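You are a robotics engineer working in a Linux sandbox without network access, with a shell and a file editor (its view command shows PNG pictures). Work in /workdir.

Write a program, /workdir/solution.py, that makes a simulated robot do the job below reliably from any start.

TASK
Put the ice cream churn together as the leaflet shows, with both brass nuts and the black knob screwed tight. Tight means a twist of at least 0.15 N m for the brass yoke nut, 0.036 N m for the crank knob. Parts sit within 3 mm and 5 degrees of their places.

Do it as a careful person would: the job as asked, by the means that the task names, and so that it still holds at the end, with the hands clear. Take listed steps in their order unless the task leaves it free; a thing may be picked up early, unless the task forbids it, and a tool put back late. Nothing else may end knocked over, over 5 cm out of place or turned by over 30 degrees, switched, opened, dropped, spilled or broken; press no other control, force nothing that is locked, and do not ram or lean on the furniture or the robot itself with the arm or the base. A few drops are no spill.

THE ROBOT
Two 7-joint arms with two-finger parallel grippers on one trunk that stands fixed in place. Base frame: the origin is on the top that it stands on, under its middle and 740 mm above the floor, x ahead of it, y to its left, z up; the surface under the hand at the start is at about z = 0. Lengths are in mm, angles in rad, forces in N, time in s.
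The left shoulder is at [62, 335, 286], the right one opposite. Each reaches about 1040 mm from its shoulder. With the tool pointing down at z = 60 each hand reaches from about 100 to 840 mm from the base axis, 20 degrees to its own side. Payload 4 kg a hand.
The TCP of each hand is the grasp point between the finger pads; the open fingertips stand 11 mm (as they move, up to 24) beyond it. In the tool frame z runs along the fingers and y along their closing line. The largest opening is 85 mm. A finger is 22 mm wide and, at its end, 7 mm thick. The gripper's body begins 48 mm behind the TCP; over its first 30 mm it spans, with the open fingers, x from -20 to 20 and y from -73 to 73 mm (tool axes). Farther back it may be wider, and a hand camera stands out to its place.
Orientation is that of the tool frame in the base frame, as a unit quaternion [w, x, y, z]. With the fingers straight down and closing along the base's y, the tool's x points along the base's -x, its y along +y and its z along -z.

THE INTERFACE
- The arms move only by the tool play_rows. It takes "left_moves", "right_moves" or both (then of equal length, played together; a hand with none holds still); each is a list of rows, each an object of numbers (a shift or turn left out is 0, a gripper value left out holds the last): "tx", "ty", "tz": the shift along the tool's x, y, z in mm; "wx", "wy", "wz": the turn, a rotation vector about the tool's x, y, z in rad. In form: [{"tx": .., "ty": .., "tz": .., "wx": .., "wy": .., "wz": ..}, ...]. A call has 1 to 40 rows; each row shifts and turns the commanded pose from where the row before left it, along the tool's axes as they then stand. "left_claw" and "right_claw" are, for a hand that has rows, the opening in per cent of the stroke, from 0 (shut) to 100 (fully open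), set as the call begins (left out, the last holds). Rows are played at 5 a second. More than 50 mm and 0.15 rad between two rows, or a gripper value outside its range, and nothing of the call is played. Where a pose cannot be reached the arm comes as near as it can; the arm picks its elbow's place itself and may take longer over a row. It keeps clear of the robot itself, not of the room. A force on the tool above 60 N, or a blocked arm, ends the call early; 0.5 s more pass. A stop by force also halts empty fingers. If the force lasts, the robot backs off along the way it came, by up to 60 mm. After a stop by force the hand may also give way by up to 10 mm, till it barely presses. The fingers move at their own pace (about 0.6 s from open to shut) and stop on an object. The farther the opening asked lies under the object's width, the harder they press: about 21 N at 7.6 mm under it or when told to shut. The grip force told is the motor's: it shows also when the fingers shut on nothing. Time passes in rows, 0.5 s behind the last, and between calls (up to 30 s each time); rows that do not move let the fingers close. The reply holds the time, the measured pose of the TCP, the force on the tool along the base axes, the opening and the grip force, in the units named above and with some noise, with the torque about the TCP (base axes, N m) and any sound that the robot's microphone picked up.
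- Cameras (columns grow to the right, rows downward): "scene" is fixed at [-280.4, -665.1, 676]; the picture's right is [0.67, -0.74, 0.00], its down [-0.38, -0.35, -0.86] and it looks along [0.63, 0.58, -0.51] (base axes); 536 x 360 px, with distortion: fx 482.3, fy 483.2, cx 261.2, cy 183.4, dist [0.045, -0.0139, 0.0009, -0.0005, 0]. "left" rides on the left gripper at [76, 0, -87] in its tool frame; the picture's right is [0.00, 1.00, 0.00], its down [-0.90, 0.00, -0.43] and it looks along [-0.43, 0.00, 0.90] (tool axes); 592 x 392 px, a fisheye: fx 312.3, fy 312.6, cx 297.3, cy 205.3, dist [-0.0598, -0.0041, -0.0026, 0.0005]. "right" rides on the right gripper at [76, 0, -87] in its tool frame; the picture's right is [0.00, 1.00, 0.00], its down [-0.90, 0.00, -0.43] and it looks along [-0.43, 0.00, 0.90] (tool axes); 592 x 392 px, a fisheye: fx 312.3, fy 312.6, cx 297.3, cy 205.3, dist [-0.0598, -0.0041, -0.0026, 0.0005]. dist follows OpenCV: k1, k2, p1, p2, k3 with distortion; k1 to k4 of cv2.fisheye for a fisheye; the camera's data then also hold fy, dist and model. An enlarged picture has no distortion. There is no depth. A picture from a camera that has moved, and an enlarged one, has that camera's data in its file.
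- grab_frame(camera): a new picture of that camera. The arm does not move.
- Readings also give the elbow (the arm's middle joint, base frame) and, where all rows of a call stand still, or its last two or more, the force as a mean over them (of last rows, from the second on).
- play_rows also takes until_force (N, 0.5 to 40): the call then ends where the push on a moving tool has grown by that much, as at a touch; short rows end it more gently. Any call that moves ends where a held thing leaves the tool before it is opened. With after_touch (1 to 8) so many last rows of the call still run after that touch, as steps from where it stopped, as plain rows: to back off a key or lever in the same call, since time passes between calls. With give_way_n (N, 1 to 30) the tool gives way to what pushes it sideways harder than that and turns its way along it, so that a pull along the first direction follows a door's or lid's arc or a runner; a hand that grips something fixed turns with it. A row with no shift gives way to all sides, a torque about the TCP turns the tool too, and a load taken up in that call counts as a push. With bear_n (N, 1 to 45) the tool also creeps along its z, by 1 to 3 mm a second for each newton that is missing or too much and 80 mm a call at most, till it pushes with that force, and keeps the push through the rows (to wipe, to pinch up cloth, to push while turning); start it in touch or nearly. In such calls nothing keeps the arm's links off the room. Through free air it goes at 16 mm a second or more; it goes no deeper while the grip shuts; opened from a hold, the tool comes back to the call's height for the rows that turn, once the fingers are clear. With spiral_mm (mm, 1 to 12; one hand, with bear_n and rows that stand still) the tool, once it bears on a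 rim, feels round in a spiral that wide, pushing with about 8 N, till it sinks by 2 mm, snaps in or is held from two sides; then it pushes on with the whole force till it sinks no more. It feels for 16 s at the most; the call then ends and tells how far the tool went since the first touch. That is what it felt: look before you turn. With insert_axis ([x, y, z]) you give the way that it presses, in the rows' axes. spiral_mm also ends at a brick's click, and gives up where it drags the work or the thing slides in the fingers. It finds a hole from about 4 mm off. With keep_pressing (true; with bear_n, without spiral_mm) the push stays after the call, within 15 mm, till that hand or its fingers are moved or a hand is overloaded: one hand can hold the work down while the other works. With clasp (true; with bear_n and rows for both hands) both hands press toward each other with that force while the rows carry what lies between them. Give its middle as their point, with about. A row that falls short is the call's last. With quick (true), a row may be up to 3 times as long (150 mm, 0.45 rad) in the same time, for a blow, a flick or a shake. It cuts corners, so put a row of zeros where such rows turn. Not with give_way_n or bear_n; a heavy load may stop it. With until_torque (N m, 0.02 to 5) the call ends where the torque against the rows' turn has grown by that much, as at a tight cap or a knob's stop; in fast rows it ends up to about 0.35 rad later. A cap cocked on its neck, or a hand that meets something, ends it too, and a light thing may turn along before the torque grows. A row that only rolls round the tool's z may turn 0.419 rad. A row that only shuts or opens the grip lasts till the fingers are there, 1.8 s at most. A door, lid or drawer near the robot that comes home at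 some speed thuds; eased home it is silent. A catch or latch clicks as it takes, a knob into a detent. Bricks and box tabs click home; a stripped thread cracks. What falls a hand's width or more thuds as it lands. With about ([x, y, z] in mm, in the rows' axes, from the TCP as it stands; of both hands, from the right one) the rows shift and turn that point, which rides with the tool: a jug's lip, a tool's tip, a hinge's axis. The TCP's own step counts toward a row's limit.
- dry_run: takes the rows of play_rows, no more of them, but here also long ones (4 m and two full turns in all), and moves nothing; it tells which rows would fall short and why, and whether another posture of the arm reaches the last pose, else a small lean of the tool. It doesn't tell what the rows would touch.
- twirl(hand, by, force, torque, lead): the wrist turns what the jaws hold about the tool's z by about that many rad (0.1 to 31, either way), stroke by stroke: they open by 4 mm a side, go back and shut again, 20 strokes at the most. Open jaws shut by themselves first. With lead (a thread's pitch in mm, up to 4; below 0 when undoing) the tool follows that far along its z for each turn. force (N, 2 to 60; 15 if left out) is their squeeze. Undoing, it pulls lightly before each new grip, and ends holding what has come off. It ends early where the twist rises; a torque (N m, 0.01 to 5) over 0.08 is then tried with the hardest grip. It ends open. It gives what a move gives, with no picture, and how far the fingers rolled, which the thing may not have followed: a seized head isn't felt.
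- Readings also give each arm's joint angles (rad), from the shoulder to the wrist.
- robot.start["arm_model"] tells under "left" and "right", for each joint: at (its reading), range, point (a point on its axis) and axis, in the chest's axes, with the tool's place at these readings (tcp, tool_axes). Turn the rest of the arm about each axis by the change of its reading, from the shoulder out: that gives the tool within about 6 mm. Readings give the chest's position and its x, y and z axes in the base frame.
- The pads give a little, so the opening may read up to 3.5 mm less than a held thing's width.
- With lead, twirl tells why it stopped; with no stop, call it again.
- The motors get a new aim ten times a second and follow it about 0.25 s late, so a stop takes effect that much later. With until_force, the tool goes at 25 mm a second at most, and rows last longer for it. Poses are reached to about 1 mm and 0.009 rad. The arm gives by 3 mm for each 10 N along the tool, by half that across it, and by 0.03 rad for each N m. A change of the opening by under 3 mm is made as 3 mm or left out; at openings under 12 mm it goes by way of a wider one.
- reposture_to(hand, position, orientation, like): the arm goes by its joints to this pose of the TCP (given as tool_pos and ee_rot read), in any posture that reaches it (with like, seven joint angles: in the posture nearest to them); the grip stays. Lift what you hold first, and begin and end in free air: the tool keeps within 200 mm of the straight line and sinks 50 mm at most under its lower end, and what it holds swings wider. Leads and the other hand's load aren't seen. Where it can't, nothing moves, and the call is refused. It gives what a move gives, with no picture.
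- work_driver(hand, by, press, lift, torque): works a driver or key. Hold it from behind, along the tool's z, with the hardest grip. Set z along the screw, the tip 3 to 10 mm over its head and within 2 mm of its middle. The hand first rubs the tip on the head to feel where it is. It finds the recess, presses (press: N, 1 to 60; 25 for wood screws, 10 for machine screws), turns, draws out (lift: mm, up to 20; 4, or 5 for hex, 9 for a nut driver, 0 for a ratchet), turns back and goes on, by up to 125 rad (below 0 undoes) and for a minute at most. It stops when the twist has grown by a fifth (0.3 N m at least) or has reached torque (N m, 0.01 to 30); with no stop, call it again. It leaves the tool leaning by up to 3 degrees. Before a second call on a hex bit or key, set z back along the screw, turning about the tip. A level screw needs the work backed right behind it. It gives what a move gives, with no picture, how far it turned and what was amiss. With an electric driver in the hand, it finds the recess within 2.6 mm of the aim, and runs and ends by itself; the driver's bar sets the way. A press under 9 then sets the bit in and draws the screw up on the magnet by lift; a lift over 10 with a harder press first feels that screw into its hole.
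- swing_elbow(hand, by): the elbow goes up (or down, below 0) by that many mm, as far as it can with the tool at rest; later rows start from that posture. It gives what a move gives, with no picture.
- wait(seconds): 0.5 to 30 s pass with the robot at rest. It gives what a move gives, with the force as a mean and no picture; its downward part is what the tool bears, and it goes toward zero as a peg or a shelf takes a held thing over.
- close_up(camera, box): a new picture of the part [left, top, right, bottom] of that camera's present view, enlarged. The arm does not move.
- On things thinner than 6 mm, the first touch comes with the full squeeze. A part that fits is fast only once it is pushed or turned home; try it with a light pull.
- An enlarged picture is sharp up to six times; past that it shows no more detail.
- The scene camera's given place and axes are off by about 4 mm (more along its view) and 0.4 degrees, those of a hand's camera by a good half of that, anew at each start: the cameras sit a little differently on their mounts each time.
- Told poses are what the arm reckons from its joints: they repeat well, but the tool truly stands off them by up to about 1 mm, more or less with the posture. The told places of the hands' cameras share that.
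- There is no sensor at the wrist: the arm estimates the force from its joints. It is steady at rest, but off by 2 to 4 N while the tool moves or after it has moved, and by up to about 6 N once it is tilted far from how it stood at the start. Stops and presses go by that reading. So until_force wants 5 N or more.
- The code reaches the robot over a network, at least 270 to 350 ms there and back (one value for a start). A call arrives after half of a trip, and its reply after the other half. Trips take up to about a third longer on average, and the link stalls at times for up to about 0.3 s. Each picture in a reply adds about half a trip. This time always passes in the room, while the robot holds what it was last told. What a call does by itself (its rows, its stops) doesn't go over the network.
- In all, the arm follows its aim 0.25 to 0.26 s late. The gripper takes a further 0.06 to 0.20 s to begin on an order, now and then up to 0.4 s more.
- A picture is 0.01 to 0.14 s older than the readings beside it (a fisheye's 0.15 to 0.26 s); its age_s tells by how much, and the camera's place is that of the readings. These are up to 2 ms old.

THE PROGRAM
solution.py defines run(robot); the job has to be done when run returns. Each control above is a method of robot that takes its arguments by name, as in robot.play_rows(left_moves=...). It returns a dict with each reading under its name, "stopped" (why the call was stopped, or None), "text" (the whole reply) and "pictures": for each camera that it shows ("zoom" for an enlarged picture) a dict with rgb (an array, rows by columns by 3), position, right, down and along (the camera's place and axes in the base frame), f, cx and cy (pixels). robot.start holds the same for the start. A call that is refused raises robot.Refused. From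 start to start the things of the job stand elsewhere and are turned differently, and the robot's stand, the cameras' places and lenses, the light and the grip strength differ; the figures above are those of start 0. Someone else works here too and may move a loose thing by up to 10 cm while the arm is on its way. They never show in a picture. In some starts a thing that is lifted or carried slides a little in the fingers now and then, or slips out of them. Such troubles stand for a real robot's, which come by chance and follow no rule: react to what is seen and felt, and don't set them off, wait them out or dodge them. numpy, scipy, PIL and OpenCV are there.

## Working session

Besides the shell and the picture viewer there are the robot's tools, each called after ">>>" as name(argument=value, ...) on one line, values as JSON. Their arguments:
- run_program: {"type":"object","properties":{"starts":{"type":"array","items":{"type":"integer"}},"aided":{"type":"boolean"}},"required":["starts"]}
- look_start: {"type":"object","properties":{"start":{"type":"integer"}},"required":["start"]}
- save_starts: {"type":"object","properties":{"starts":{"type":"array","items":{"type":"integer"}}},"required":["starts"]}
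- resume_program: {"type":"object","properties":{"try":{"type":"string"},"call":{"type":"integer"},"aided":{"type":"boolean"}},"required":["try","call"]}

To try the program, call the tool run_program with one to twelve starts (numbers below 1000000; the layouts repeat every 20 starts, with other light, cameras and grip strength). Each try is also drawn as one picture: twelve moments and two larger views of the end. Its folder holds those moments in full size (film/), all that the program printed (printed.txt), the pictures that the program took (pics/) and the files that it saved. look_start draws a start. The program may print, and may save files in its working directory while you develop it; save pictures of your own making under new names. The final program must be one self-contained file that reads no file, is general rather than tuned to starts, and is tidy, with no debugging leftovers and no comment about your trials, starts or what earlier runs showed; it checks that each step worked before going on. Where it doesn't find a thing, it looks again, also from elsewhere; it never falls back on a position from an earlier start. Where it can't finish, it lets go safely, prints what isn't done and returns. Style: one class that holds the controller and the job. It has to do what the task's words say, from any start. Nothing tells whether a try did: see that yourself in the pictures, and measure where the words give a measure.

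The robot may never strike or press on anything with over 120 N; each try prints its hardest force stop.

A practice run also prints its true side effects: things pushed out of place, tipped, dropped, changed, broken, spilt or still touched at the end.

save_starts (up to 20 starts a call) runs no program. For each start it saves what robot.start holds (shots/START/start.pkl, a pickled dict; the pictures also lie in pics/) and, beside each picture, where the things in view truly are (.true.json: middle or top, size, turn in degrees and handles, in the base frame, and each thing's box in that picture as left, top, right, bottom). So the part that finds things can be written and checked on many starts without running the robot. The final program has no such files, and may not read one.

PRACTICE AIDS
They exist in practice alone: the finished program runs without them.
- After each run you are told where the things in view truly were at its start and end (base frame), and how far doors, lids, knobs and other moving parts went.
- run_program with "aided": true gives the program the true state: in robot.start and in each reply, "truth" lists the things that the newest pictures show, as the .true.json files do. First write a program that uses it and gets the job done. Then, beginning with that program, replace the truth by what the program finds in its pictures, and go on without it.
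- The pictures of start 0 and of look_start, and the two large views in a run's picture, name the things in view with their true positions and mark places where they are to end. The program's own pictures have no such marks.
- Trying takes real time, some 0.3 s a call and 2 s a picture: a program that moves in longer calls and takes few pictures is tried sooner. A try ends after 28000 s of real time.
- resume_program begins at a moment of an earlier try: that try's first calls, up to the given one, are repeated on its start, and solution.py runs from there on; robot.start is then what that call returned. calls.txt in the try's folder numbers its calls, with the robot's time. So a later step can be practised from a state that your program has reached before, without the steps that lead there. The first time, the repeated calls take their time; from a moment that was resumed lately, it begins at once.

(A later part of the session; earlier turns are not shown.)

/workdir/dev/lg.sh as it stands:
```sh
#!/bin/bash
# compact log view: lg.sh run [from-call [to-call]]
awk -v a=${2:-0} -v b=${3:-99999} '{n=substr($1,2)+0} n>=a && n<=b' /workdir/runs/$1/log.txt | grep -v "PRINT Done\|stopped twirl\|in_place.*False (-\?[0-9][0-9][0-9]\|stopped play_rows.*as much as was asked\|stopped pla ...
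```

>>> run_program(starts=[0,1,3,6,13,17], aided=true)

```text
start 0: the program ran to its end; ended at 2348 s after 1061 calls; force stops 0; side effects: none; picture: runs/027_start0/film.png
truly, at the start (base frame, mm): ice cream pail middle [293.0, -42.0, 72.0], turned 21.0 degrees; cream can middle [333.0, 259.0, 63.0], turned 179.0 degrees; ice cream dasher middle [355.0, 164.0, 92.0], turned -110.0 degrees; can cover middle [249.0, 254.0, 21.0], turned -36.0 degrees; churn yoke middle [396.0, -363.0, 23.0], turned 142.0 degrees; ice cream crank middle [446.0, -227.0, 12.0], turned -88.0 degrees; brass yoke nut middle [252.0, 160.0, 18.0], turned 9.0 degrees; brass yoke nut middle [250.0, -184.0, 18.0], turned 35.0 degrees; crank knob middle [237.0, -264.0, 24.0], turned -94.0 degrees; churn leaflet middle [565.0, -40.0, 133.0], turned -90.0 degrees; right churn board middle [297.0, -279.0, 5.0], turned -94.0 degrees; left churn board middle [311.0, 204.0, 5.0], turned -91.0 degrees
truly, at the end (base frame, mm): ice cream pail middle [295.0, -41.0, 72.0], turned 21.0 degrees; cream can middle [295.0, -41.0, 68.0], turned -175.0 degrees; ice cream dasher middle [295.0, -39.0, 102.0], turned -166.0 degrees; can cover middle [295.0, -40.0, 128.0], turned -35.0 degrees; churn yoke middle [295.0, -40.0, 142.0], turned -160.0 degrees; ice cream crank middle [305.0, -65.0, 180.0], turned -69.0 degrees; brass yoke nut middle [377.0, -9.0, 138.0], turned -98.0 degrees; brass yoke nut middle [212.0, -72.0, 138.0], turned -78.0 degrees; crank knob middle [295.0, -40.0, 186.0], turned -35.0 degrees; small yellow t-shirt middle [433.0, 430.0, 38.0], its own corners (two of the hem, then the upper outer ends) [[433.0, 418.0, 27.0], [447.0, 436.0, 5.0],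 [374.0, 452.0, 5.0], [515.0, 470.0, 7.0]], the middle of its top edge [440.0, 491.0, 5.0], 18% lying open; ironing basket middle [430.0, 437.0, 23.0], turned 0.0 degrees
The churn is put together.
calls 1061 clock 2347.4 real 2600

start 1: the program ran to its end; ended at 834 s after 512 calls; force stops 0; side effects: none; picture: runs/027_start1/film.png
truly, at the start (base frame, mm): ice cream pail middle [212.0, 7.0, 72.0], turned -161.0 degrees; cream can middle [310.0, 269.0, 63.0], turned 20.0 degrees; ice cream dasher middle [432.0, 188.0, 77.0], turned -84.0 degrees; can cover middle [169.0, 299.0, 21.0], turned -108.0 degrees; churn yoke middle [306.0, -290.0, 23.0], turned -178.0 degrees; ice cream crank middle [382.0, -194.0, 21.0], turned 88.0 degrees; brass yoke nut middle [242.0, 162.0, 18.0], turned 6.0 degrees; brass yoke nut middle [184.0, -134.0, 18.0], turned -19.0 degrees; crank knob middle [222.0, -224.0, 24.0], turned 79.0 degrees; churn leaflet middle [516.0, 10.0, 133.0], turned -90.0 degrees; right churn board middle [254.0, -222.0, 5.0], turned -91.0 degrees; left churn board middle [255.0, 245.0, 5.0], turned -90.0 degrees
truly, at the end (base frame, mm): ice cream pail middle [212.0, 7.0, 72.0], turned -161.0 degrees; cream can middle [212.0, 8.0, 68.0], turned 21.0 degrees; ice cream dasher middle [212.0, 7.0, 101.0], turned -24.0 degrees; can cover middle [211.0, 7.0, 128.0], turned -73.0 degrees; churn yoke middle [212.0, 6.0, 142.0], turned -161.0 degrees; ice cream crank middle [382.0, -194.0, 21.0], turned 88.0 degrees; brass yoke nut middle [242.0, 162.0, 18.0], turned 6.0 degrees; brass yoke nut middle [129.0, -22.0, 145.0], turned 89.0 degrees; crank knob middle [222.0, -224.0, 24.0], turned 79.0 degrees; small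 yellow t-shirt middle [383.0, 480.0, 38.0], its own corners (two of the hem, then the upper outer ends) [[383.0, 468.0, 27.0], [397.0, 486.0, 5.0], [324.0, 502.0, 5.0], [465.0, 520.0, 7.0]], the middle of its top edge [390.0, 541.0, 5.0], 18% lying open; ironing basket middle [380.0, 487.0, 23.0], turned 0.0 degrees
Setback: no hand has room to turn there.
Setback: no hand has room to turn there.
Setback: no hand has room to turn there.
Setback: no hand has room to turn there.
Setback: no hand has room to turn there.
Not done: screw on the first nut; screw on the second nut; screw on the first nut; mount the crank; screw on the knob; set the crank across the yoke.
calls 512 clock 833.9 real 738

start 3: the program ran to its end; ended at 440 s after 625 calls; force stops 0; side effects: ic can is still touched; picture: runs/027_start3/film.png
truly, at the start (base frame, mm): ice cream pail middle [322.0, 132.0, 72.0], turned 12.0 degrees; cream can middle [536.0, 450.0, 29.0], turned 96.0 degrees; ice cream dasher middle [396.0, 314.0, 92.0], turned -124.0 degrees; can cover middle [250.0, 402.0, 21.0], turned -130.0 degrees; churn yoke middle [345.0, -176.0, 27.0], turned 2.0 degrees; ice cream crank middle [402.0, -15.0, 30.0], turned 9.0 degrees; brass yoke nut middle [268.0, 256.0, 18.0], turned -139.0 degrees; brass yoke nut middle [291.0, -47.0, 18.0], turned -111.0 degrees; crank knob middle [280.0, -108.0, 24.0], turned -88.0 degrees; right churn board middle [341.0, -116.0, 5.0], turned -88.0 degrees; churn leaflet middle [599.0, 134.0, 133.0], turned -89.0 degrees; left churn board middle [355.0, 345.0, 5.0], turned -90.0 degrees; small yellow t-shirt middle [483.0, 580.0, 38.0], its own corners (two of the hem, then the upper outer ends) [[483.0,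 568.0, 27.0], [497.0, 586.0, 5.0], [424.0, 602.0, 5.0], [565.0, 620.0, 7.0]], the middle of its top edge [490.0, 641.0, 5.0], 18% lying open; ironing basket middle [480.0, 587.0, 23.0], turned 0.0 degrees
truly, at the end (base frame, mm): ice cream pail middle [322.0, 132.0, 72.0], turned 12.0 degrees; cream can middle [445.0, 242.0, 371.0], turned 96.0 degrees; ice cream dasher middle [396.0, 314.0, 92.0], turned -124.0 degrees; can cover middle [250.0, 402.0, 21.0], turned -130.0 degrees; churn yoke middle [345.0, -176.0, 27.0], turned 2.0 degrees; ice cream crank middle [402.0, -15.0, 30.0], turned 9.0 degrees; brass yoke nut middle [268.0, 256.0, 18.0], turned -139.0 degrees; brass yoke nut middle [291.0, -47.0, 18.0], turned -111.0 degrees; crank knob middle [280.0, -108.0, 24.0], turned -88.0 degrees; churn leaflet middle [599.0, 134.0, 133.0], turned -89.0 degrees; left churn board middle [355.0, 345.0, 5.0], turned -90.0 degrees
[ WARN:0@347.147] global loadsave.cpp:1063 imwrite_ Unsupported depth image for selected encoder is fallbacked to CV_8U.
Setback: there is no place to put the can down.
Setback: there is no place to put the can down.
Setback: there is no place to put the can down.
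Setback: there is no place to put the can down.
Setback: there is no place to put the can down.
Setback: there is no place to put the can down.
Setback: there is no place to put the can down.
Setback: there is no place to put the can down.
Not done: mount the can; mount the dasher; mount the cover; mount the yoke; screw on the first nut; screw on the second nut; screw on the first nut; mount the crank; screw on the knob; set the crank across the yoke.
calls 625 clock 274.1 real 563

start 6: the program ran to its end; ended at 427 s after 634 calls; force stops 0; side effects: ic can is still touched; picture: runs/027_start6/film.png
truly, at the start (base frame, mm): ice cream pail middle [353.0, 65.0, 72.0], turned -177.0 degrees; cream can middle [546.0, 335.0, 28.0], turned -80.0 degrees; ice cream dasher middle [379.0, 373.0, 92.0], turned 33.0 degrees; can cover middle [261.0, 236.0, 21.0], turned -100.0 degrees; churn yoke middle [430.0, -248.0, 23.0], turned -24.0 degrees; ice cream crank middle [391.0, -136.0, 30.0], turned 0.0 degrees; brass yoke nut middle [337.0, 276.0, 18.0], turned 129.0 degrees; brass yoke nut middle [281.0, -153.0, 18.0], turned 168.0 degrees; crank knob middle [362.0, -21.0, 15.0], turned -165.0 degrees; left churn board middle [355.0, 295.0, 5.0], turned -90.0 degrees; right churn board middle [352.0, -166.0, 5.0], turned -90.0 degrees; churn leaflet middle [615.0, 60.0, 133.0], turned -90.0 degrees; small yellow t-shirt middle [483.0, 529.0, 38.0], its own corners (two of the hem, then the upper outer ends) [[483.0, 518.0, 27.0], [497.0, 536.0, 5.0], [424.0, 552.0, 5.0], [565.0, 570.0, 7.0]], the middle of its top edge [490.0, 591.0, 5.0], 18% lying open; ironing basket middle [480.0, 537.0, 23.0], turned 0.0 degrees
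truly, at the end (base frame, mm): ice cream pail middle [353.0, 65.0, 72.0], turned -177.0 degrees; cream can middle [546.0, 336.0, 370.0], turned -78.0 degrees; ice cream dasher middle [379.0, 373.0, 92.0], turned 33.0 degrees; can cover middle [261.0, 236.0, 21.0], turned -100.0 degrees; churn yoke middle [430.0, -248.0, 23.0], turned -24.0 degrees; ice cream crank middle [391.0, -136.0, 30.0], turned 0.0 degrees; brass yoke nut middle [337.0, 276.0, 18.0], turned 129.0 degrees; brass yoke nut middle [281.0, -153.0, 18.0], turned 168.0 degrees; crank knob middle [362.0, -21.0, 15.0], turned -165.0 degrees; small yellow t-shirt middle [483.0, 529.0, 38.0], its own corners (two of the hem, then the upper outer ends) [[483.0, 518.0, 27.0], [497.0, 536.0, 5.0], [424.0, 552.0, 5.0], [565.0, 570.0, 7.0]], the middle of its top edge [490.0, 591.0, 5.0], 18% lying open; churn leaflet middle [615.0, 60.0, 133.0], turned -90.0 degrees; ironing basket middle [480.0, 537.0, 23.0], turned 0.0 degrees; left churn board middle [355.0, 295.0, 5.0], turned -90.0 degrees
[ WARN:0@332.517] global loadsave.cpp:1063 imwrite_ Unsupported depth image for selected encoder is fallbacked to CV_8U.
Setback: there is no place to put the can down.
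Setback: there is no place to put the can down.
Setback: there is no place to put the can down.
Setback: there is no place to put the can down.
Setback: there is no place to put the can down.
Setback: there is no place to put the can down.
Setback: there is no place to put the can down.
Setback: there is no place to put the can down.
Not done: mount the can; mount the dasher; mount the cover; mount the yoke; screw on the first nut; screw on the second nut; screw on the first nut; mount the crank; screw on the knob; set the crank across the yoke.
calls 634 clock 274.4 real 542

start 13: the program ran to its end; ended at 2390 s after 1110 calls; force stops 0; side effects: none; picture: runs/027_start13/film.png
truly, at the start (base frame, mm): ice cream pail middle [273.0, 49.0, 72.0], turned 9.0 degrees; cream can middle [308.0, 294.0, 63.0], turned 36.0 degrees; ice cream dasher middle [376.0, 96.0, 25.0], turned -176.0 degrees; can cover middle [192.0, 362.0, 21.0], turned -169.0 degrees; churn yoke middle [315.0, -262.0, 23.0], turned -80.0 degrees; ice cream crank middle [340.0, -75.0, 30.0], turned -2.0 degrees; brass yoke nut middle [205.0, 288.0, 18.0], turned 86.0 degrees; brass yoke nut middle [244.0, -94.0, 18.0], turned 116.0 degrees; crank knob middle [188.0, -161.0, 24.0], turned 39.0 degrees; churn leaflet middle [522.0, 59.0, 133.0], turned -90.0 degrees; left churn board middle [262.0, 299.0, 5.0], turned -87.0 degrees; small yellow t-shirt middle [383.0, 529.0, 38.0], its own corners (two of the hem, then the upper outer ends) [[383.0, 518.0, 27.0], [397.0, 536.0, 5.0], [324.0, 552.0, 5.0], [465.0, 570.0, 7.0]], the middle of its top edge [390.0, 591.0, 5.0], 18% lying open; right churn board middle [262.0, -167.0, 5.0], turned -84.0 degrees;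 ironing basket middle [380.0, 537.0, 23.0], turned 0.0 degrees
truly, at the end (base frame, mm): ice cream pail middle [273.0, 49.0, 72.0], turned 8.0 degrees; cream can middle [273.0, 48.0, 68.0], turned 24.0 degrees; ice cream dasher middle [272.0, 48.0, 102.0], turned -178.0 degrees; can cover middle [272.0, 48.0, 128.0], turned -177.0 degrees; churn yoke middle [272.0, 47.0, 142.0], turned 9.0 degrees; ice cream crank middle [268.0, 74.0, 180.0], turned 98.0 degrees; brass yoke nut middle [360.0, 61.0, 138.0], turned 80.0 degrees; brass yoke nut middle [186.0, 36.0, 138.0], turned -11.0 degrees; crank knob middle [272.0, 48.0, 186.0], turned -69.0 degrees; small yellow t-shirt middle [383.0, 529.0, 38.0], its own corners (two of the hem, then the upper outer ends) [[383.0, 518.0, 27.0], [397.0, 536.0, 5.0], [324.0, 552.0, 5.0], [465.0, 570.0, 7.0]], the middle of its top edge [390.0, 591.0, 5.0], 18% lying open; ironing basket middle [380.0, 537.0, 23.0], turned 0.0 degrees
Setback: the dasher slipped out of the fingers.
The churn is put together.
calls 1110 clock 2389.4 real 2422

start 17: the program ran to its end; ended at 969 s after 520 calls; force stops 0; side effects: none; picture: runs/027_start17/film.png
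truly, at the start (base frame, mm): ice cream pail middle [305.0, 135.0, 72.0], turned 173.0 degrees; cream can middle [453.0, 415.0, 63.0], turned -55.0 degrees; ice cream dasher middle [412.0, 312.0, 92.0], turned 84.0 degrees; can cover middle [335.0, 415.0, 21.0], turned -179.0 degrees; churn yoke middle [444.0, -208.0, 23.0], turned -34.0 degrees; ice cream crank middle [470.0, -81.0, 30.0], turned -13.0 degrees; brass yoke nut middle [292.0, 352.0, 18.0], turned 85.0 degrees; brass yoke nut middle [277.0, -100.0, 18.0], turned -45.0 degrees; crank knob middle [383.0, 48.0, 13.0], turned 48.0 degrees; left churn board middle [355.0, 345.0, 5.0], turned -90.0 degrees; small yellow t-shirt middle [483.0, 580.0, 38.0], its own corners (two of the hem, then the upper outer ends) [[483.0, 568.0, 27.0], [497.0, 586.0, 5.0], [424.0, 602.0, 5.0], [565.0, 620.0, 7.0]], the middle of its top edge [490.0, 641.0, 5.0], 18% lying open; right churn board middle [355.0, -125.0, 5.0], turned -90.0 degrees; ironing basket middle [480.0, 587.0, 23.0], turned 0.0 degrees; churn leaflet middle [620.0, 106.0, 133.0], turned -91.0 degrees
truly, at the end (base frame, mm): ice cream pail middle [306.0, 135.0, 72.0], turned 173.0 degrees; cream can middle [305.0, 135.0, 68.0], turned -63.0 degrees; ice cream dasher middle [305.0, 135.0, 101.0], turned 83.0 degrees; can cover middle [306.0, 134.0, 128.0], turned 174.0 degrees; churn yoke middle [305.0, 135.0, 142.0], turned -7.0 degrees; ice cream crank middle [470.0, -81.0, 30.0], turned -13.0 degrees; brass yoke nut middle [292.0, 352.0, 18.0], turned 85.0 degrees; brass yoke nut middle [393.0, 124.0, 138.0], turned 9.0 degrees; crank knob middle [383.0, 48.0, 13.0], turned 48.0 degrees; small yellow t-shirt middle [483.0, 580.0, 38.0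], its own corners (two of the hem, then the upper outer ends) [[483.0, 568.0, 27.0], [497.0, 586.0, 5.0], [424.0, 602.0, 5.0], [565.0, 620.0, 7.0]], the middle of its top edge [490.0, 641.0, 5.0], 18% lying open; ironing basket middle [480.0, 587.0, 23.0], turned 0.0 degrees; left churn board middle [355.0, 345.0, 5.0], turned -90.0 degrees
Setback: the hands cannot get a view of the second nut.
Setback: the hands cannot get a view of the second nut.
Setback: the hands cannot get a view of the second nut.
Setback: the hands cannot get a view of the second nut.
Setback: the hands cannot get a view of the second nut.
Not done: screw on the second nut; screw on the first nut; mount the crank; screw on the knob; set the crank across the yoke.
calls 520 clock 968.8 real 870
```

```bash
cd /workdir; W=200 dev/lg.sh 027_start6 110 200 | grep -v search | head -40; echo; W=200 dev/lg.sh 027_start6 200 | grep -c dry;  W=200 dev/lg.sh 027_start6 150 | grep "dry\|REFUSED" | sed 's/^[^]]*]//; s/row [0-9]*: //; s/short by[^;]*;//' | sort | uniq -c | sort -rn | head; echo; W=200 dev/lg.sh 027_start3 110 200 | grep -v search | head -20
```

```text
[110 168s]  take_stock -> gone ['leaflet', 'basket', 'first board', 'second board', 'yoke', 'can', 'dasher', 'cover', 'crank', 'knob', 'first nut', 'second nut']
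[110 168s] STEP 2 mount ('can',)
[110 168s] locate can
[131 230s]  measure -> can (600.4,344.0,29.0 l87.9 h155) 0.54 err[ 1.2 -0.1  3. ] t90 y-80.0
[136 236s]  contrast 0.073
[136 236s] pick can
[137 236s]  dry left (row 4: joint 6 at its end; short by 95.0 mm and 0.227 rad; another posture of the arm reaches the last pose)
[138 236s]  dry left (row 12: joint 6 at its end; short by 20.0 mm and 0.279 rad; another posture of the arm reaches the last pose)
[141 240s]   REFUSED reposture_to it found no way there; nothing moved
[141 240s]  swing -> False
[142 240s]  dry left (row 7: joint 6 at its end; short by 52.0 mm and 0.401 rad; another posture of the arm reaches the last pose)
[143 240s]  dry left (row 5: joint 6, 7 at its end; short by 28.0 mm and 0.262 rad; another posture of the arm reaches the last pose)
[145 240s]   REFUSED reposture_to it found no way there; nothing moved
[145 240s]  swing -> False
[148 256s]  reach left (587.4,353.2,71.4 l164.9 h10) pitch 90 direct False open 74 w 58
[153 263s] pick -> False w 58.0 ag 0.50
[153 263s] set_down
[154 263s]  dry left (row 5: joint 1 at its end; short by 20.0 mm and 0.052 rad; another posture of the arm reaches the last pose)
[155 263s]  dry left (row 10: joint 1, 7 at its end; short by 54.0 mm and 0.349 rad; another posture of the arm reaches the last pose)
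[156 263s]  dry left (row 6: joint 1 at its end; short by 64.0 mm and 0.175 rad; another posture of the arm reaches the last pose)
[157 263s]  dry left (row 11: joint 1, 5 at its end; short by 52.0 mm and 0.332 rad; another posture of the arm reaches the last pose)
[158 263s]  dry left (row 5: joint 1 at its end; short by 4.0 mm and 0.017 rad; another posture of the arm reaches the last pose)
[159 263s]  dry left (row 10: joint 1, 7 at its end; short by 41.0 mm and 0.279 rad; another posture of the arm reaches the last pose)
[160 263s]  dry left (row 5: joint 1 at its end; short by 4.0 mm and 0.0 rad; another posture of the arm reaches the last pose)
[161 263s]  dry left (row 10: joint 1, 7 at its end; short by 19.0 mm and 0.14 rad; another posture of the arm reaches the last pose)
[162 263s]  dry left (row 5: joint 1 at its end; short by 122.0 mm and 0.052 rad; another posture of the arm reaches the last pose)
[163 263s]  dry left (row 10: joint 1 at its end; short by 45.0 mm and 0.384 rad; another posture of the arm reaches the last pose)
[164 263s]  dry left (row 5: joint 1 at its end; short by 107.0 mm and 0.087 rad; another posture of the arm reaches the last pose)
[165 263s]  dry left (row 9: joint 1 at its end; short by 22.0 mm and 0.175 rad; another posture of the arm reaches the last pose)
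[166 263s]  dry left (row 5: joint 1 at its end; short by 102.0 mm and 0.227 rad; another posture of the arm reaches the last pose)
[167 263s]  dry left (row 8: joint 1 at its end; short by 37.0 mm and 0.244 rad; another posture of the arm reaches the last pose)
[168 263s]  dry left (row 5: joint 1 at its end; short by 133.0 mm and 0.209 rad; another posture of the arm reaches the last pose)
[169 263s]  dry left (row 9: joint 1 at its end; short by 48.0 mm and 0.349 rad; another posture of the arm reaches the last pose)
[170 263s]  dry left (row 4: joint 1 at its end; short by 5.0 mm and 0.0 rad; another posture of the arm reaches the last pose)
[171 263s]  dry left (row 7: joint 1, 7 at its end; short by 30.0 mm and 0.227 rad; another posture of the arm reaches the last pose)
[172 263s]  dry left (row 5: joint 1 at its end; short by 119.0 mm and 0.175 rad; another posture of the arm reaches the last pose)
[173 263s]  dry left (row 7: joint 1, 7 at its end; short by 53.0 mm and 0.349 rad; another posture of the arm reaches the last pose)
[174 263s]  dry left (row 5: joint 1 at its end; short by 20.0 mm and 0.052 rad; another posture of the arm reaches the last pose)
[175 263s]  dry left (row 10: joint 1, 7 at its end; short by 54.0 mm and 0.349 rad; another posture of the arm reaches the last pose)
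[178 274s]   REFUSED reposture_to it found no way there; nothing moved

287
    112   dry left (joint 1 at its end;  another posture of the arm reaches the last pose)
    112    dry left (joint 1 at its end;  another posture of the arm reaches the last pose)
     40   dry left (joint 1, 7 at its end;  another posture of the arm reaches the last pose)
     40    dry left (joint 1, 7 at its end;  another posture of the arm reaches the last pose)
     40    REFUSED reposture_to it found no way there; nothing moved
     40     REFUSED reposture_to it found no way there; nothing moved
      8   dry left (joint 1, 5 at its end;  another posture of the arm reaches the last pose)
      8    dry left (joint 1, 5 at its end;  another posture of the arm reaches the last pose)

[110 168s]  take_stock -> gone ['leaflet', 'basket', 'first board', 'second board', 'yoke', 'can', 'dasher', 'cover', 'crank', 'knob', 'first nut', 'second nut']
[110 168s] STEP 2 mount ('can',)
[110 168s] locate can
[131 229s]  measure -> can (482.0,445.2,29.0 l88.9 h87) 0.51 err[-0.3  0.9  1.1] t90 y96.0
[136 236s]  contrast 0.101
[136 236s] pick can
[139 254s]  reach left (490.9,422.1,70.5 l146.2 h-2) pitch 105 direct False open 74 w 58
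[144 261s] pick -> False w 57.1 ag 0.76
[144 261s] set_down
[145 261s]  dry left (row 3: joint 1 at its end; short by 95.0 mm and 0.14 rad; another posture of the arm reaches the last pose)
[146 261s]  dry left (row 5: joint 1 at its end; short by 31.0 mm and 0.297 rad; another posture of the arm reaches the last pose)
[147 261s]  dry left (row 3: joint 1 at its end; short by 109.0 mm and 0.105 rad; another posture of the arm reaches the last pose)
[148 261s]  dry left (row 5: joint 1 at its end; short by 33.0 mm and 0.332 rad; another posture of the arm reaches the last pose)
[149 261s]  dry left (row 3: joint 1 at its end; short by 96.0 mm and 0.227 rad; another posture of the arm reaches the last pose)
[150 261s]  dry left (row 5: joint 1 at its end; short by 30.0 mm and 0.279 rad; another posture of the arm reaches the last pose)
[151 261s]  dry left (row 3: joint 1 at its end; short by 75.0 mm and 0.244 rad; another posture of the arm reaches the last pose)
[152 261s]  dry left (row 5: joint 1 at its end; short by 33.0 mm and 0.262 rad; another posture of the arm reaches the last pose)
[153 261s]  dry left (row 3: joint 1 at its end; short by 80.0 mm and 0.192 rad; another posture of the arm reaches the last pose)
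[154 261s]  dry left (row 5: joint 1 at its end; short by 26.0 mm and 0.227 rad; another posture of the arm reaches the last pose)
[155 261s]  dry left (row 3: joint 1 at its end; short by 117.0 mm and 0.157 rad; another posture of the arm reaches the last pose)
```

```bash
cd /workdir; W=180 dev/lg.sh 027_start1 110 | grep -v "search\|locate\|\] *pick [a-z]\|\] *insert" | head -75; echo; W=180 dev/lg.sh 027_start17 505 | head -14; grep search runs/027_start17/log.txt | cut -c1-140 | tail -6
```

```text
[110 172s]  take_stock -> gone ['leaflet', 'basket', 'first board', 'second board', 'yoke', 'can', 'dasher', 'cover', 'crank', 'knob', 'first nut', 'second nut']
[110 172s] STEP 2 mount ('can',)
[131 233s]  measure -> can (309.8,270.0,9.0 l0.1 h3) 0.62 err[-0.2  0.9  0. ] t0 y20.0
[131 233s]  contrast 0.320
[131 233s]  contrast 0.489
[131 233s]  contrast 0.485
[134 241s]  reach left (309.8,269.8,147.3 l179.9 h-91) pitch 0 direct True open 74 w 58
[139 248s] pick -> True w 58.0 ag 0.84
[143 258s]  reach left (211.4,7.5,267.3 l180.0 h-91)
[150 265s]  sight_seat -> (211.6,7.8,14.0 l0.0 h19) [211.6   7.8  14. ] [('0.81', '(211.6,7.8,-0.3 l0.0 h19)')]
[152 266s]  look_in_hand -> change 0.5 score 0.84 first 0.83 (210.7,7.8,165.1 l0.5 h3) err[-0.3  0.3  0.1] t0 y20.0 w 58.0
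[155 277s]  let_go can (211.2,8.5,13.6 l0.3 h4) F [0.4, -0.7, 1.7]
[176 308s]  measure -> can (211.5,8.3,13.3 l0.0 h4) 0.77 err[-0.4  0.3 -0.7] t0 y21.0
[176 308s] in_place -> can True (-0.1,0.7,13.3 l0.0 h-15)
[176 308s] STEP 3 mount ('dasher',)
[195 341s]  measure -> dasher (378.6,187.0,13.9 l39.5 h9) 0.55 err[-0.9 -0.3  0.6] t39 y-84.0
[198 351s]  reach left (464.0,188.1,160.4 l170.5 h-179) pitch -30 direct True open 25 w 8.9
[203 358s] pick -> True w 8.8 ag 0.63
[207 368s]  reach left (206.4,-0.0,301.0 l150.0 h-122)
[214 375s]  sight_seat -> (211.8,7.9,18.0 l0.0 h6) [211.8   7.9  18. ] [('0.71', '(211.9,7.8,14.7 l0.1 h6)')]
[216 376s]  look_in_hand -> change 1.7 score 0.65 first 0.64 (212.1,10.2,163.9 l0.5 h64) err[-0.7 -0.5  0.4] t0 y-26.0 w 8.8
[219 388s]  let_go dasher (211.8,7.1,18.7 l0.1 h66) F [0.6, 1.5, 1.8]
[240 420s]  measure -> dasher (211.5,7.1,17.2 l0.0 h67) 0.47 err[-0.5  0.2 -1.3] t0 y-24.0
[240 420s] in_place -> dasher True (-0.4,-0.4,17.2 l0.0 h48)
[240 420s] STEP 4 mount ('cover',)
[246 427s]  reach NO PLAN
[258 438s]  measure -> cover (169.3,300.3,9.0 l0.0 h1) 0.74 err[0.3 1.3 0. ] t0 y-108.0
[258 438s] in_place -> cover False (56.2,290.3,9.0 l0.0 h-18)
[262 451s]  reach left (195.2,296.9,78.2 l150.0 h173) pitch 30 direct True open 40 w 24
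[267 457s] pick -> True w 23.7 ag 0.84
[271 466s]  reach left (219.5,11.8,241.9 l150.0 h-153)
[278 473s]  sight_seat -> (211.2,8.1,116.0 l0.0 h6) [211.3   6.9 183.3] [('0.83', '(211.3,8.0,14.5 l0.1 h6)'), ('0.59', '(211.1,6.3,18.3 l0.2 h67)')]
[280 475s]  look_in_hand -> change 1.6 score 0.81 first 0.80 (211.4,8.2,202.8 l0.9 h34) err[-0.5  0.4  0.8] t1 y-74.0 w 23.7
[283 483s]  let_go cover (210.6,7.5,116.5 l0.1 h36) F [-2.7, -1.0, -0.2]
[304 515s]  measure -> cover (211.2,7.3,116.4 l0.0 h37) 0.79 err[0.2 0.3 0.4] t0 y-73.0
[304 515s] in_place -> cover True (-0.8,0.6,116.4 l0.0 h17)
[304 515s] STEP 5 mount ('yoke',)
[325 547s]  measure -> yoke (304.6,-290.0,5.7 l3.2 h2) 0.75 err[-0.5  0.   0.2] t3 y-178.0
[325 547s] in_place -> yoke False (-10.4,-310.8,5.7 l3.2 h-17)
[328 565s]  reach right (320.7,-289.6,75.0 l161.8 h-178) pitch 15 direct True open 66 w 49.5
[333 572s] pick -> True w 49.7 ag 0.81
[337 580s]  reach right (215.2,8.0,220.3 l165.0 h-161)
[344 588s]  sight_seat -> (211.5,7.0,124.0 l0.0 h19) [212.    7.5 182.8] [('0.78', '(211.5,7.0,0.2 l0.0 h19)'), ('0.40', '(212.1,7.2,17.8 l0.1 h67)')]
[346 589s]  look_in_hand -> change 1.3 score 0.82 first 0.82 (212.6,6.0,185.0 l0.2 h19) err[-0.4 -0.   0.5] t0 y-160.0 w 49.7
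[349 597s]  let_go yoke (211.3,6.5,124.7 l0.1 h19) F [-0.3, -0.6, -3.0]
[370 621s]  measure -> yoke (211.3,6.6,124.4 l0.0 h19) 0.71 err[-0.7  0.6 -0.1] t0 y-161.0
[370 621s] in_place -> yoke True (-0.3,-0.8,124.4 l0.0 h0)
[370 621s] STEP 6 tighten ('first nut',)
[388 645s]  measure -> first nut (182.9,-133.2,9.0 l0.0 h1) 0.70 err[-1.1  0.8 -0.5] t0 y-19.0
[388 645s] in_place -> first nut False (-73.3,-123.9,9.0 l0.0 h-18)
[389 645s]  dry right (row 3: joint 6, 7 at its end; short by 64.0 mm and 0.14 rad; another posture of the arm reaches the last pose)
[395 669s]  reach left (182.9,-133.2,69.3 l180.0 h-105) pitch 0 direct True open 43 w 27.2
[400 676s] pick -> True w 26.8 ag 0.70
[404 686s]  reach left (128.8,-20.8,189.3 l180.0 h4)
[411 692s]  sight_seat -> (128.8,-22.0,136.0 l0.0 h19) [128.8 -22.  136. ] [('0.63', '(128.8,-22.0,0.6 l0.0 h0)')]
[413 694s]  look_in_hand -> change 1.6 score 0.71 first 0.70 (131.0,-19.9,165.8 l0.7 h108) err[-0.1  0.   0.3] t1 y88.0 w 26.8
[416 700s]  let_go first nut (128.3,-22.3,136.5 l0.2 h109) F [-1.5, 0.4, 0.9]
[425 717s]  reach NO PLAN
[437 733s]  measure -> first nut (128.3,-21.7,135.7 l0.0 h111) 0.57 err[-0.7  0.3 -0.8] t0 y89.0
[437 733s] in_place -> first nut True (-88.3,-0.1,135.7 l0.0 h91)
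[437 733s] tighten_nut first nut
[437 733s]  spin_down first nut 52
[437 733s]   reach NO PLAN
[437 733s]   !! spin_down no hand has room to turn there
[437 733s] PRINT Setback: no hand has room to turn there.
[443 743s]  reach NO PLAN
[455 757s]  measure -> first nut (128.4,-22.1,136.5 l0.0 h110) 0.62 err[-0.6 -0.  -0. ] t0 y89.0
[455 757s] in_place -> first nut True (-88.3,-0.1,136.5 l0.0 h91)
[455 757s] tighten_nut first nut
[455 757s]  spin_down first nut 52
[455 757s]   reach NO PLAN
[455 757s]   !! spin_down no hand has room to turn there
[455 757s] PRINT Setback: no hand has room to turn there.
[461 767s]  reach NO PLAN
[473 780s]  measure -> first nut (128.5,-22.2,136.2 l0.0 h111) 0.60 err[-0.5 -0.2 -0.3] t0 y89.0

[517 959s]  measure -> first nut (392.7,123.4,130.8 l0.0 h82) 0.64 err[-0.3 -0.6  1.3] t0 y9.0
[517 959s] in_place -> first nut True (-88.3,-0.3,130.8 l0.0 h-91)
[517 959s] STEP 7 tighten ('second nut',)
[517 959s] locate second nut
[517 959s]  !! locate the hands cannot get a view of the second nut
[517 959s] PRINT Setback: the hands cannot get a view of the second nut.
[517 959s] locate second nut
[517 959s]  !! locate the hands cannot get a view of the second nut
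[517 959s] PRINT Setback: the hands cannot get a view of the second nut.
[517 959s] locate second nut
[517 959s]  !! locate the hands cannot get a view of the second nut
[517 959s] PRINT Setback: the hands cannot get a view of the second nut.
[517 959s] locate second nut
[517 959s]  !! locate the hands cannot get a view of the second nut
[110 164s r255]   search dasher (411.5,312.4,11.1 l0.1 h84) 0.64 err[-0.5  0.5  1.6] ttilt0 tyaw84.0
[110 164s r263]   search cover (334.5,415.1,10.0 l0.4 h0) 1.13 err[-0.5  0.2  1. ] ttilt0 tyaw-179.0
[110 164s r288]   search crank (439.3,-74.5,15.3 l13.2 h-13) 0.96 err[ 0.1  0.6 -0.4] ttilt13 tyaw-13.0
[110 164s r293]   search knob (383.0,64.0,16.2 l96.0 h124) 0.82 err[0.3 1.5 1.7] ttilt100 tyaw48.0
[110 164s r300]   search first nut (276.7,-99.7,8.7 l3.0 h0) 1.07 err[-0.   0.7 -0.8] ttilt0 tyaw-45.0
[110 164s r306]   search second nut (445.1,-71.8,1.3 l13.1 h-3) 0.80 err[166.5  27.1  -8.4] ttilt0 tyaw-45.0
```

```bash
cd /workdir; wc -l src/*.py dev/inst.py; ls runs | tail -30
```

```text
  236 src/a_geom.py
  162 src/b_parts.py
  153 src/c_fit.py
  138 src/cs_search.py
   77 src/d_arm.py
  144 src/e_plan.py
  812 src/f_job.py
  165 dev/inst.py
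 1887 total
024_start1
024_start11
024_start12
024_start13
024_start16
024_start17
024_start3
024_start6
024_start7
025_start2
025_start4
025_start5
026_start0
026_start1
026_start10
026_start11
026_start12
026_start13
026_start16
026_start17
026_start18
026_start3
026_start6
026_start7
027_start0
027_start1
027_start13
027_start17
027_start3
027_start6
```

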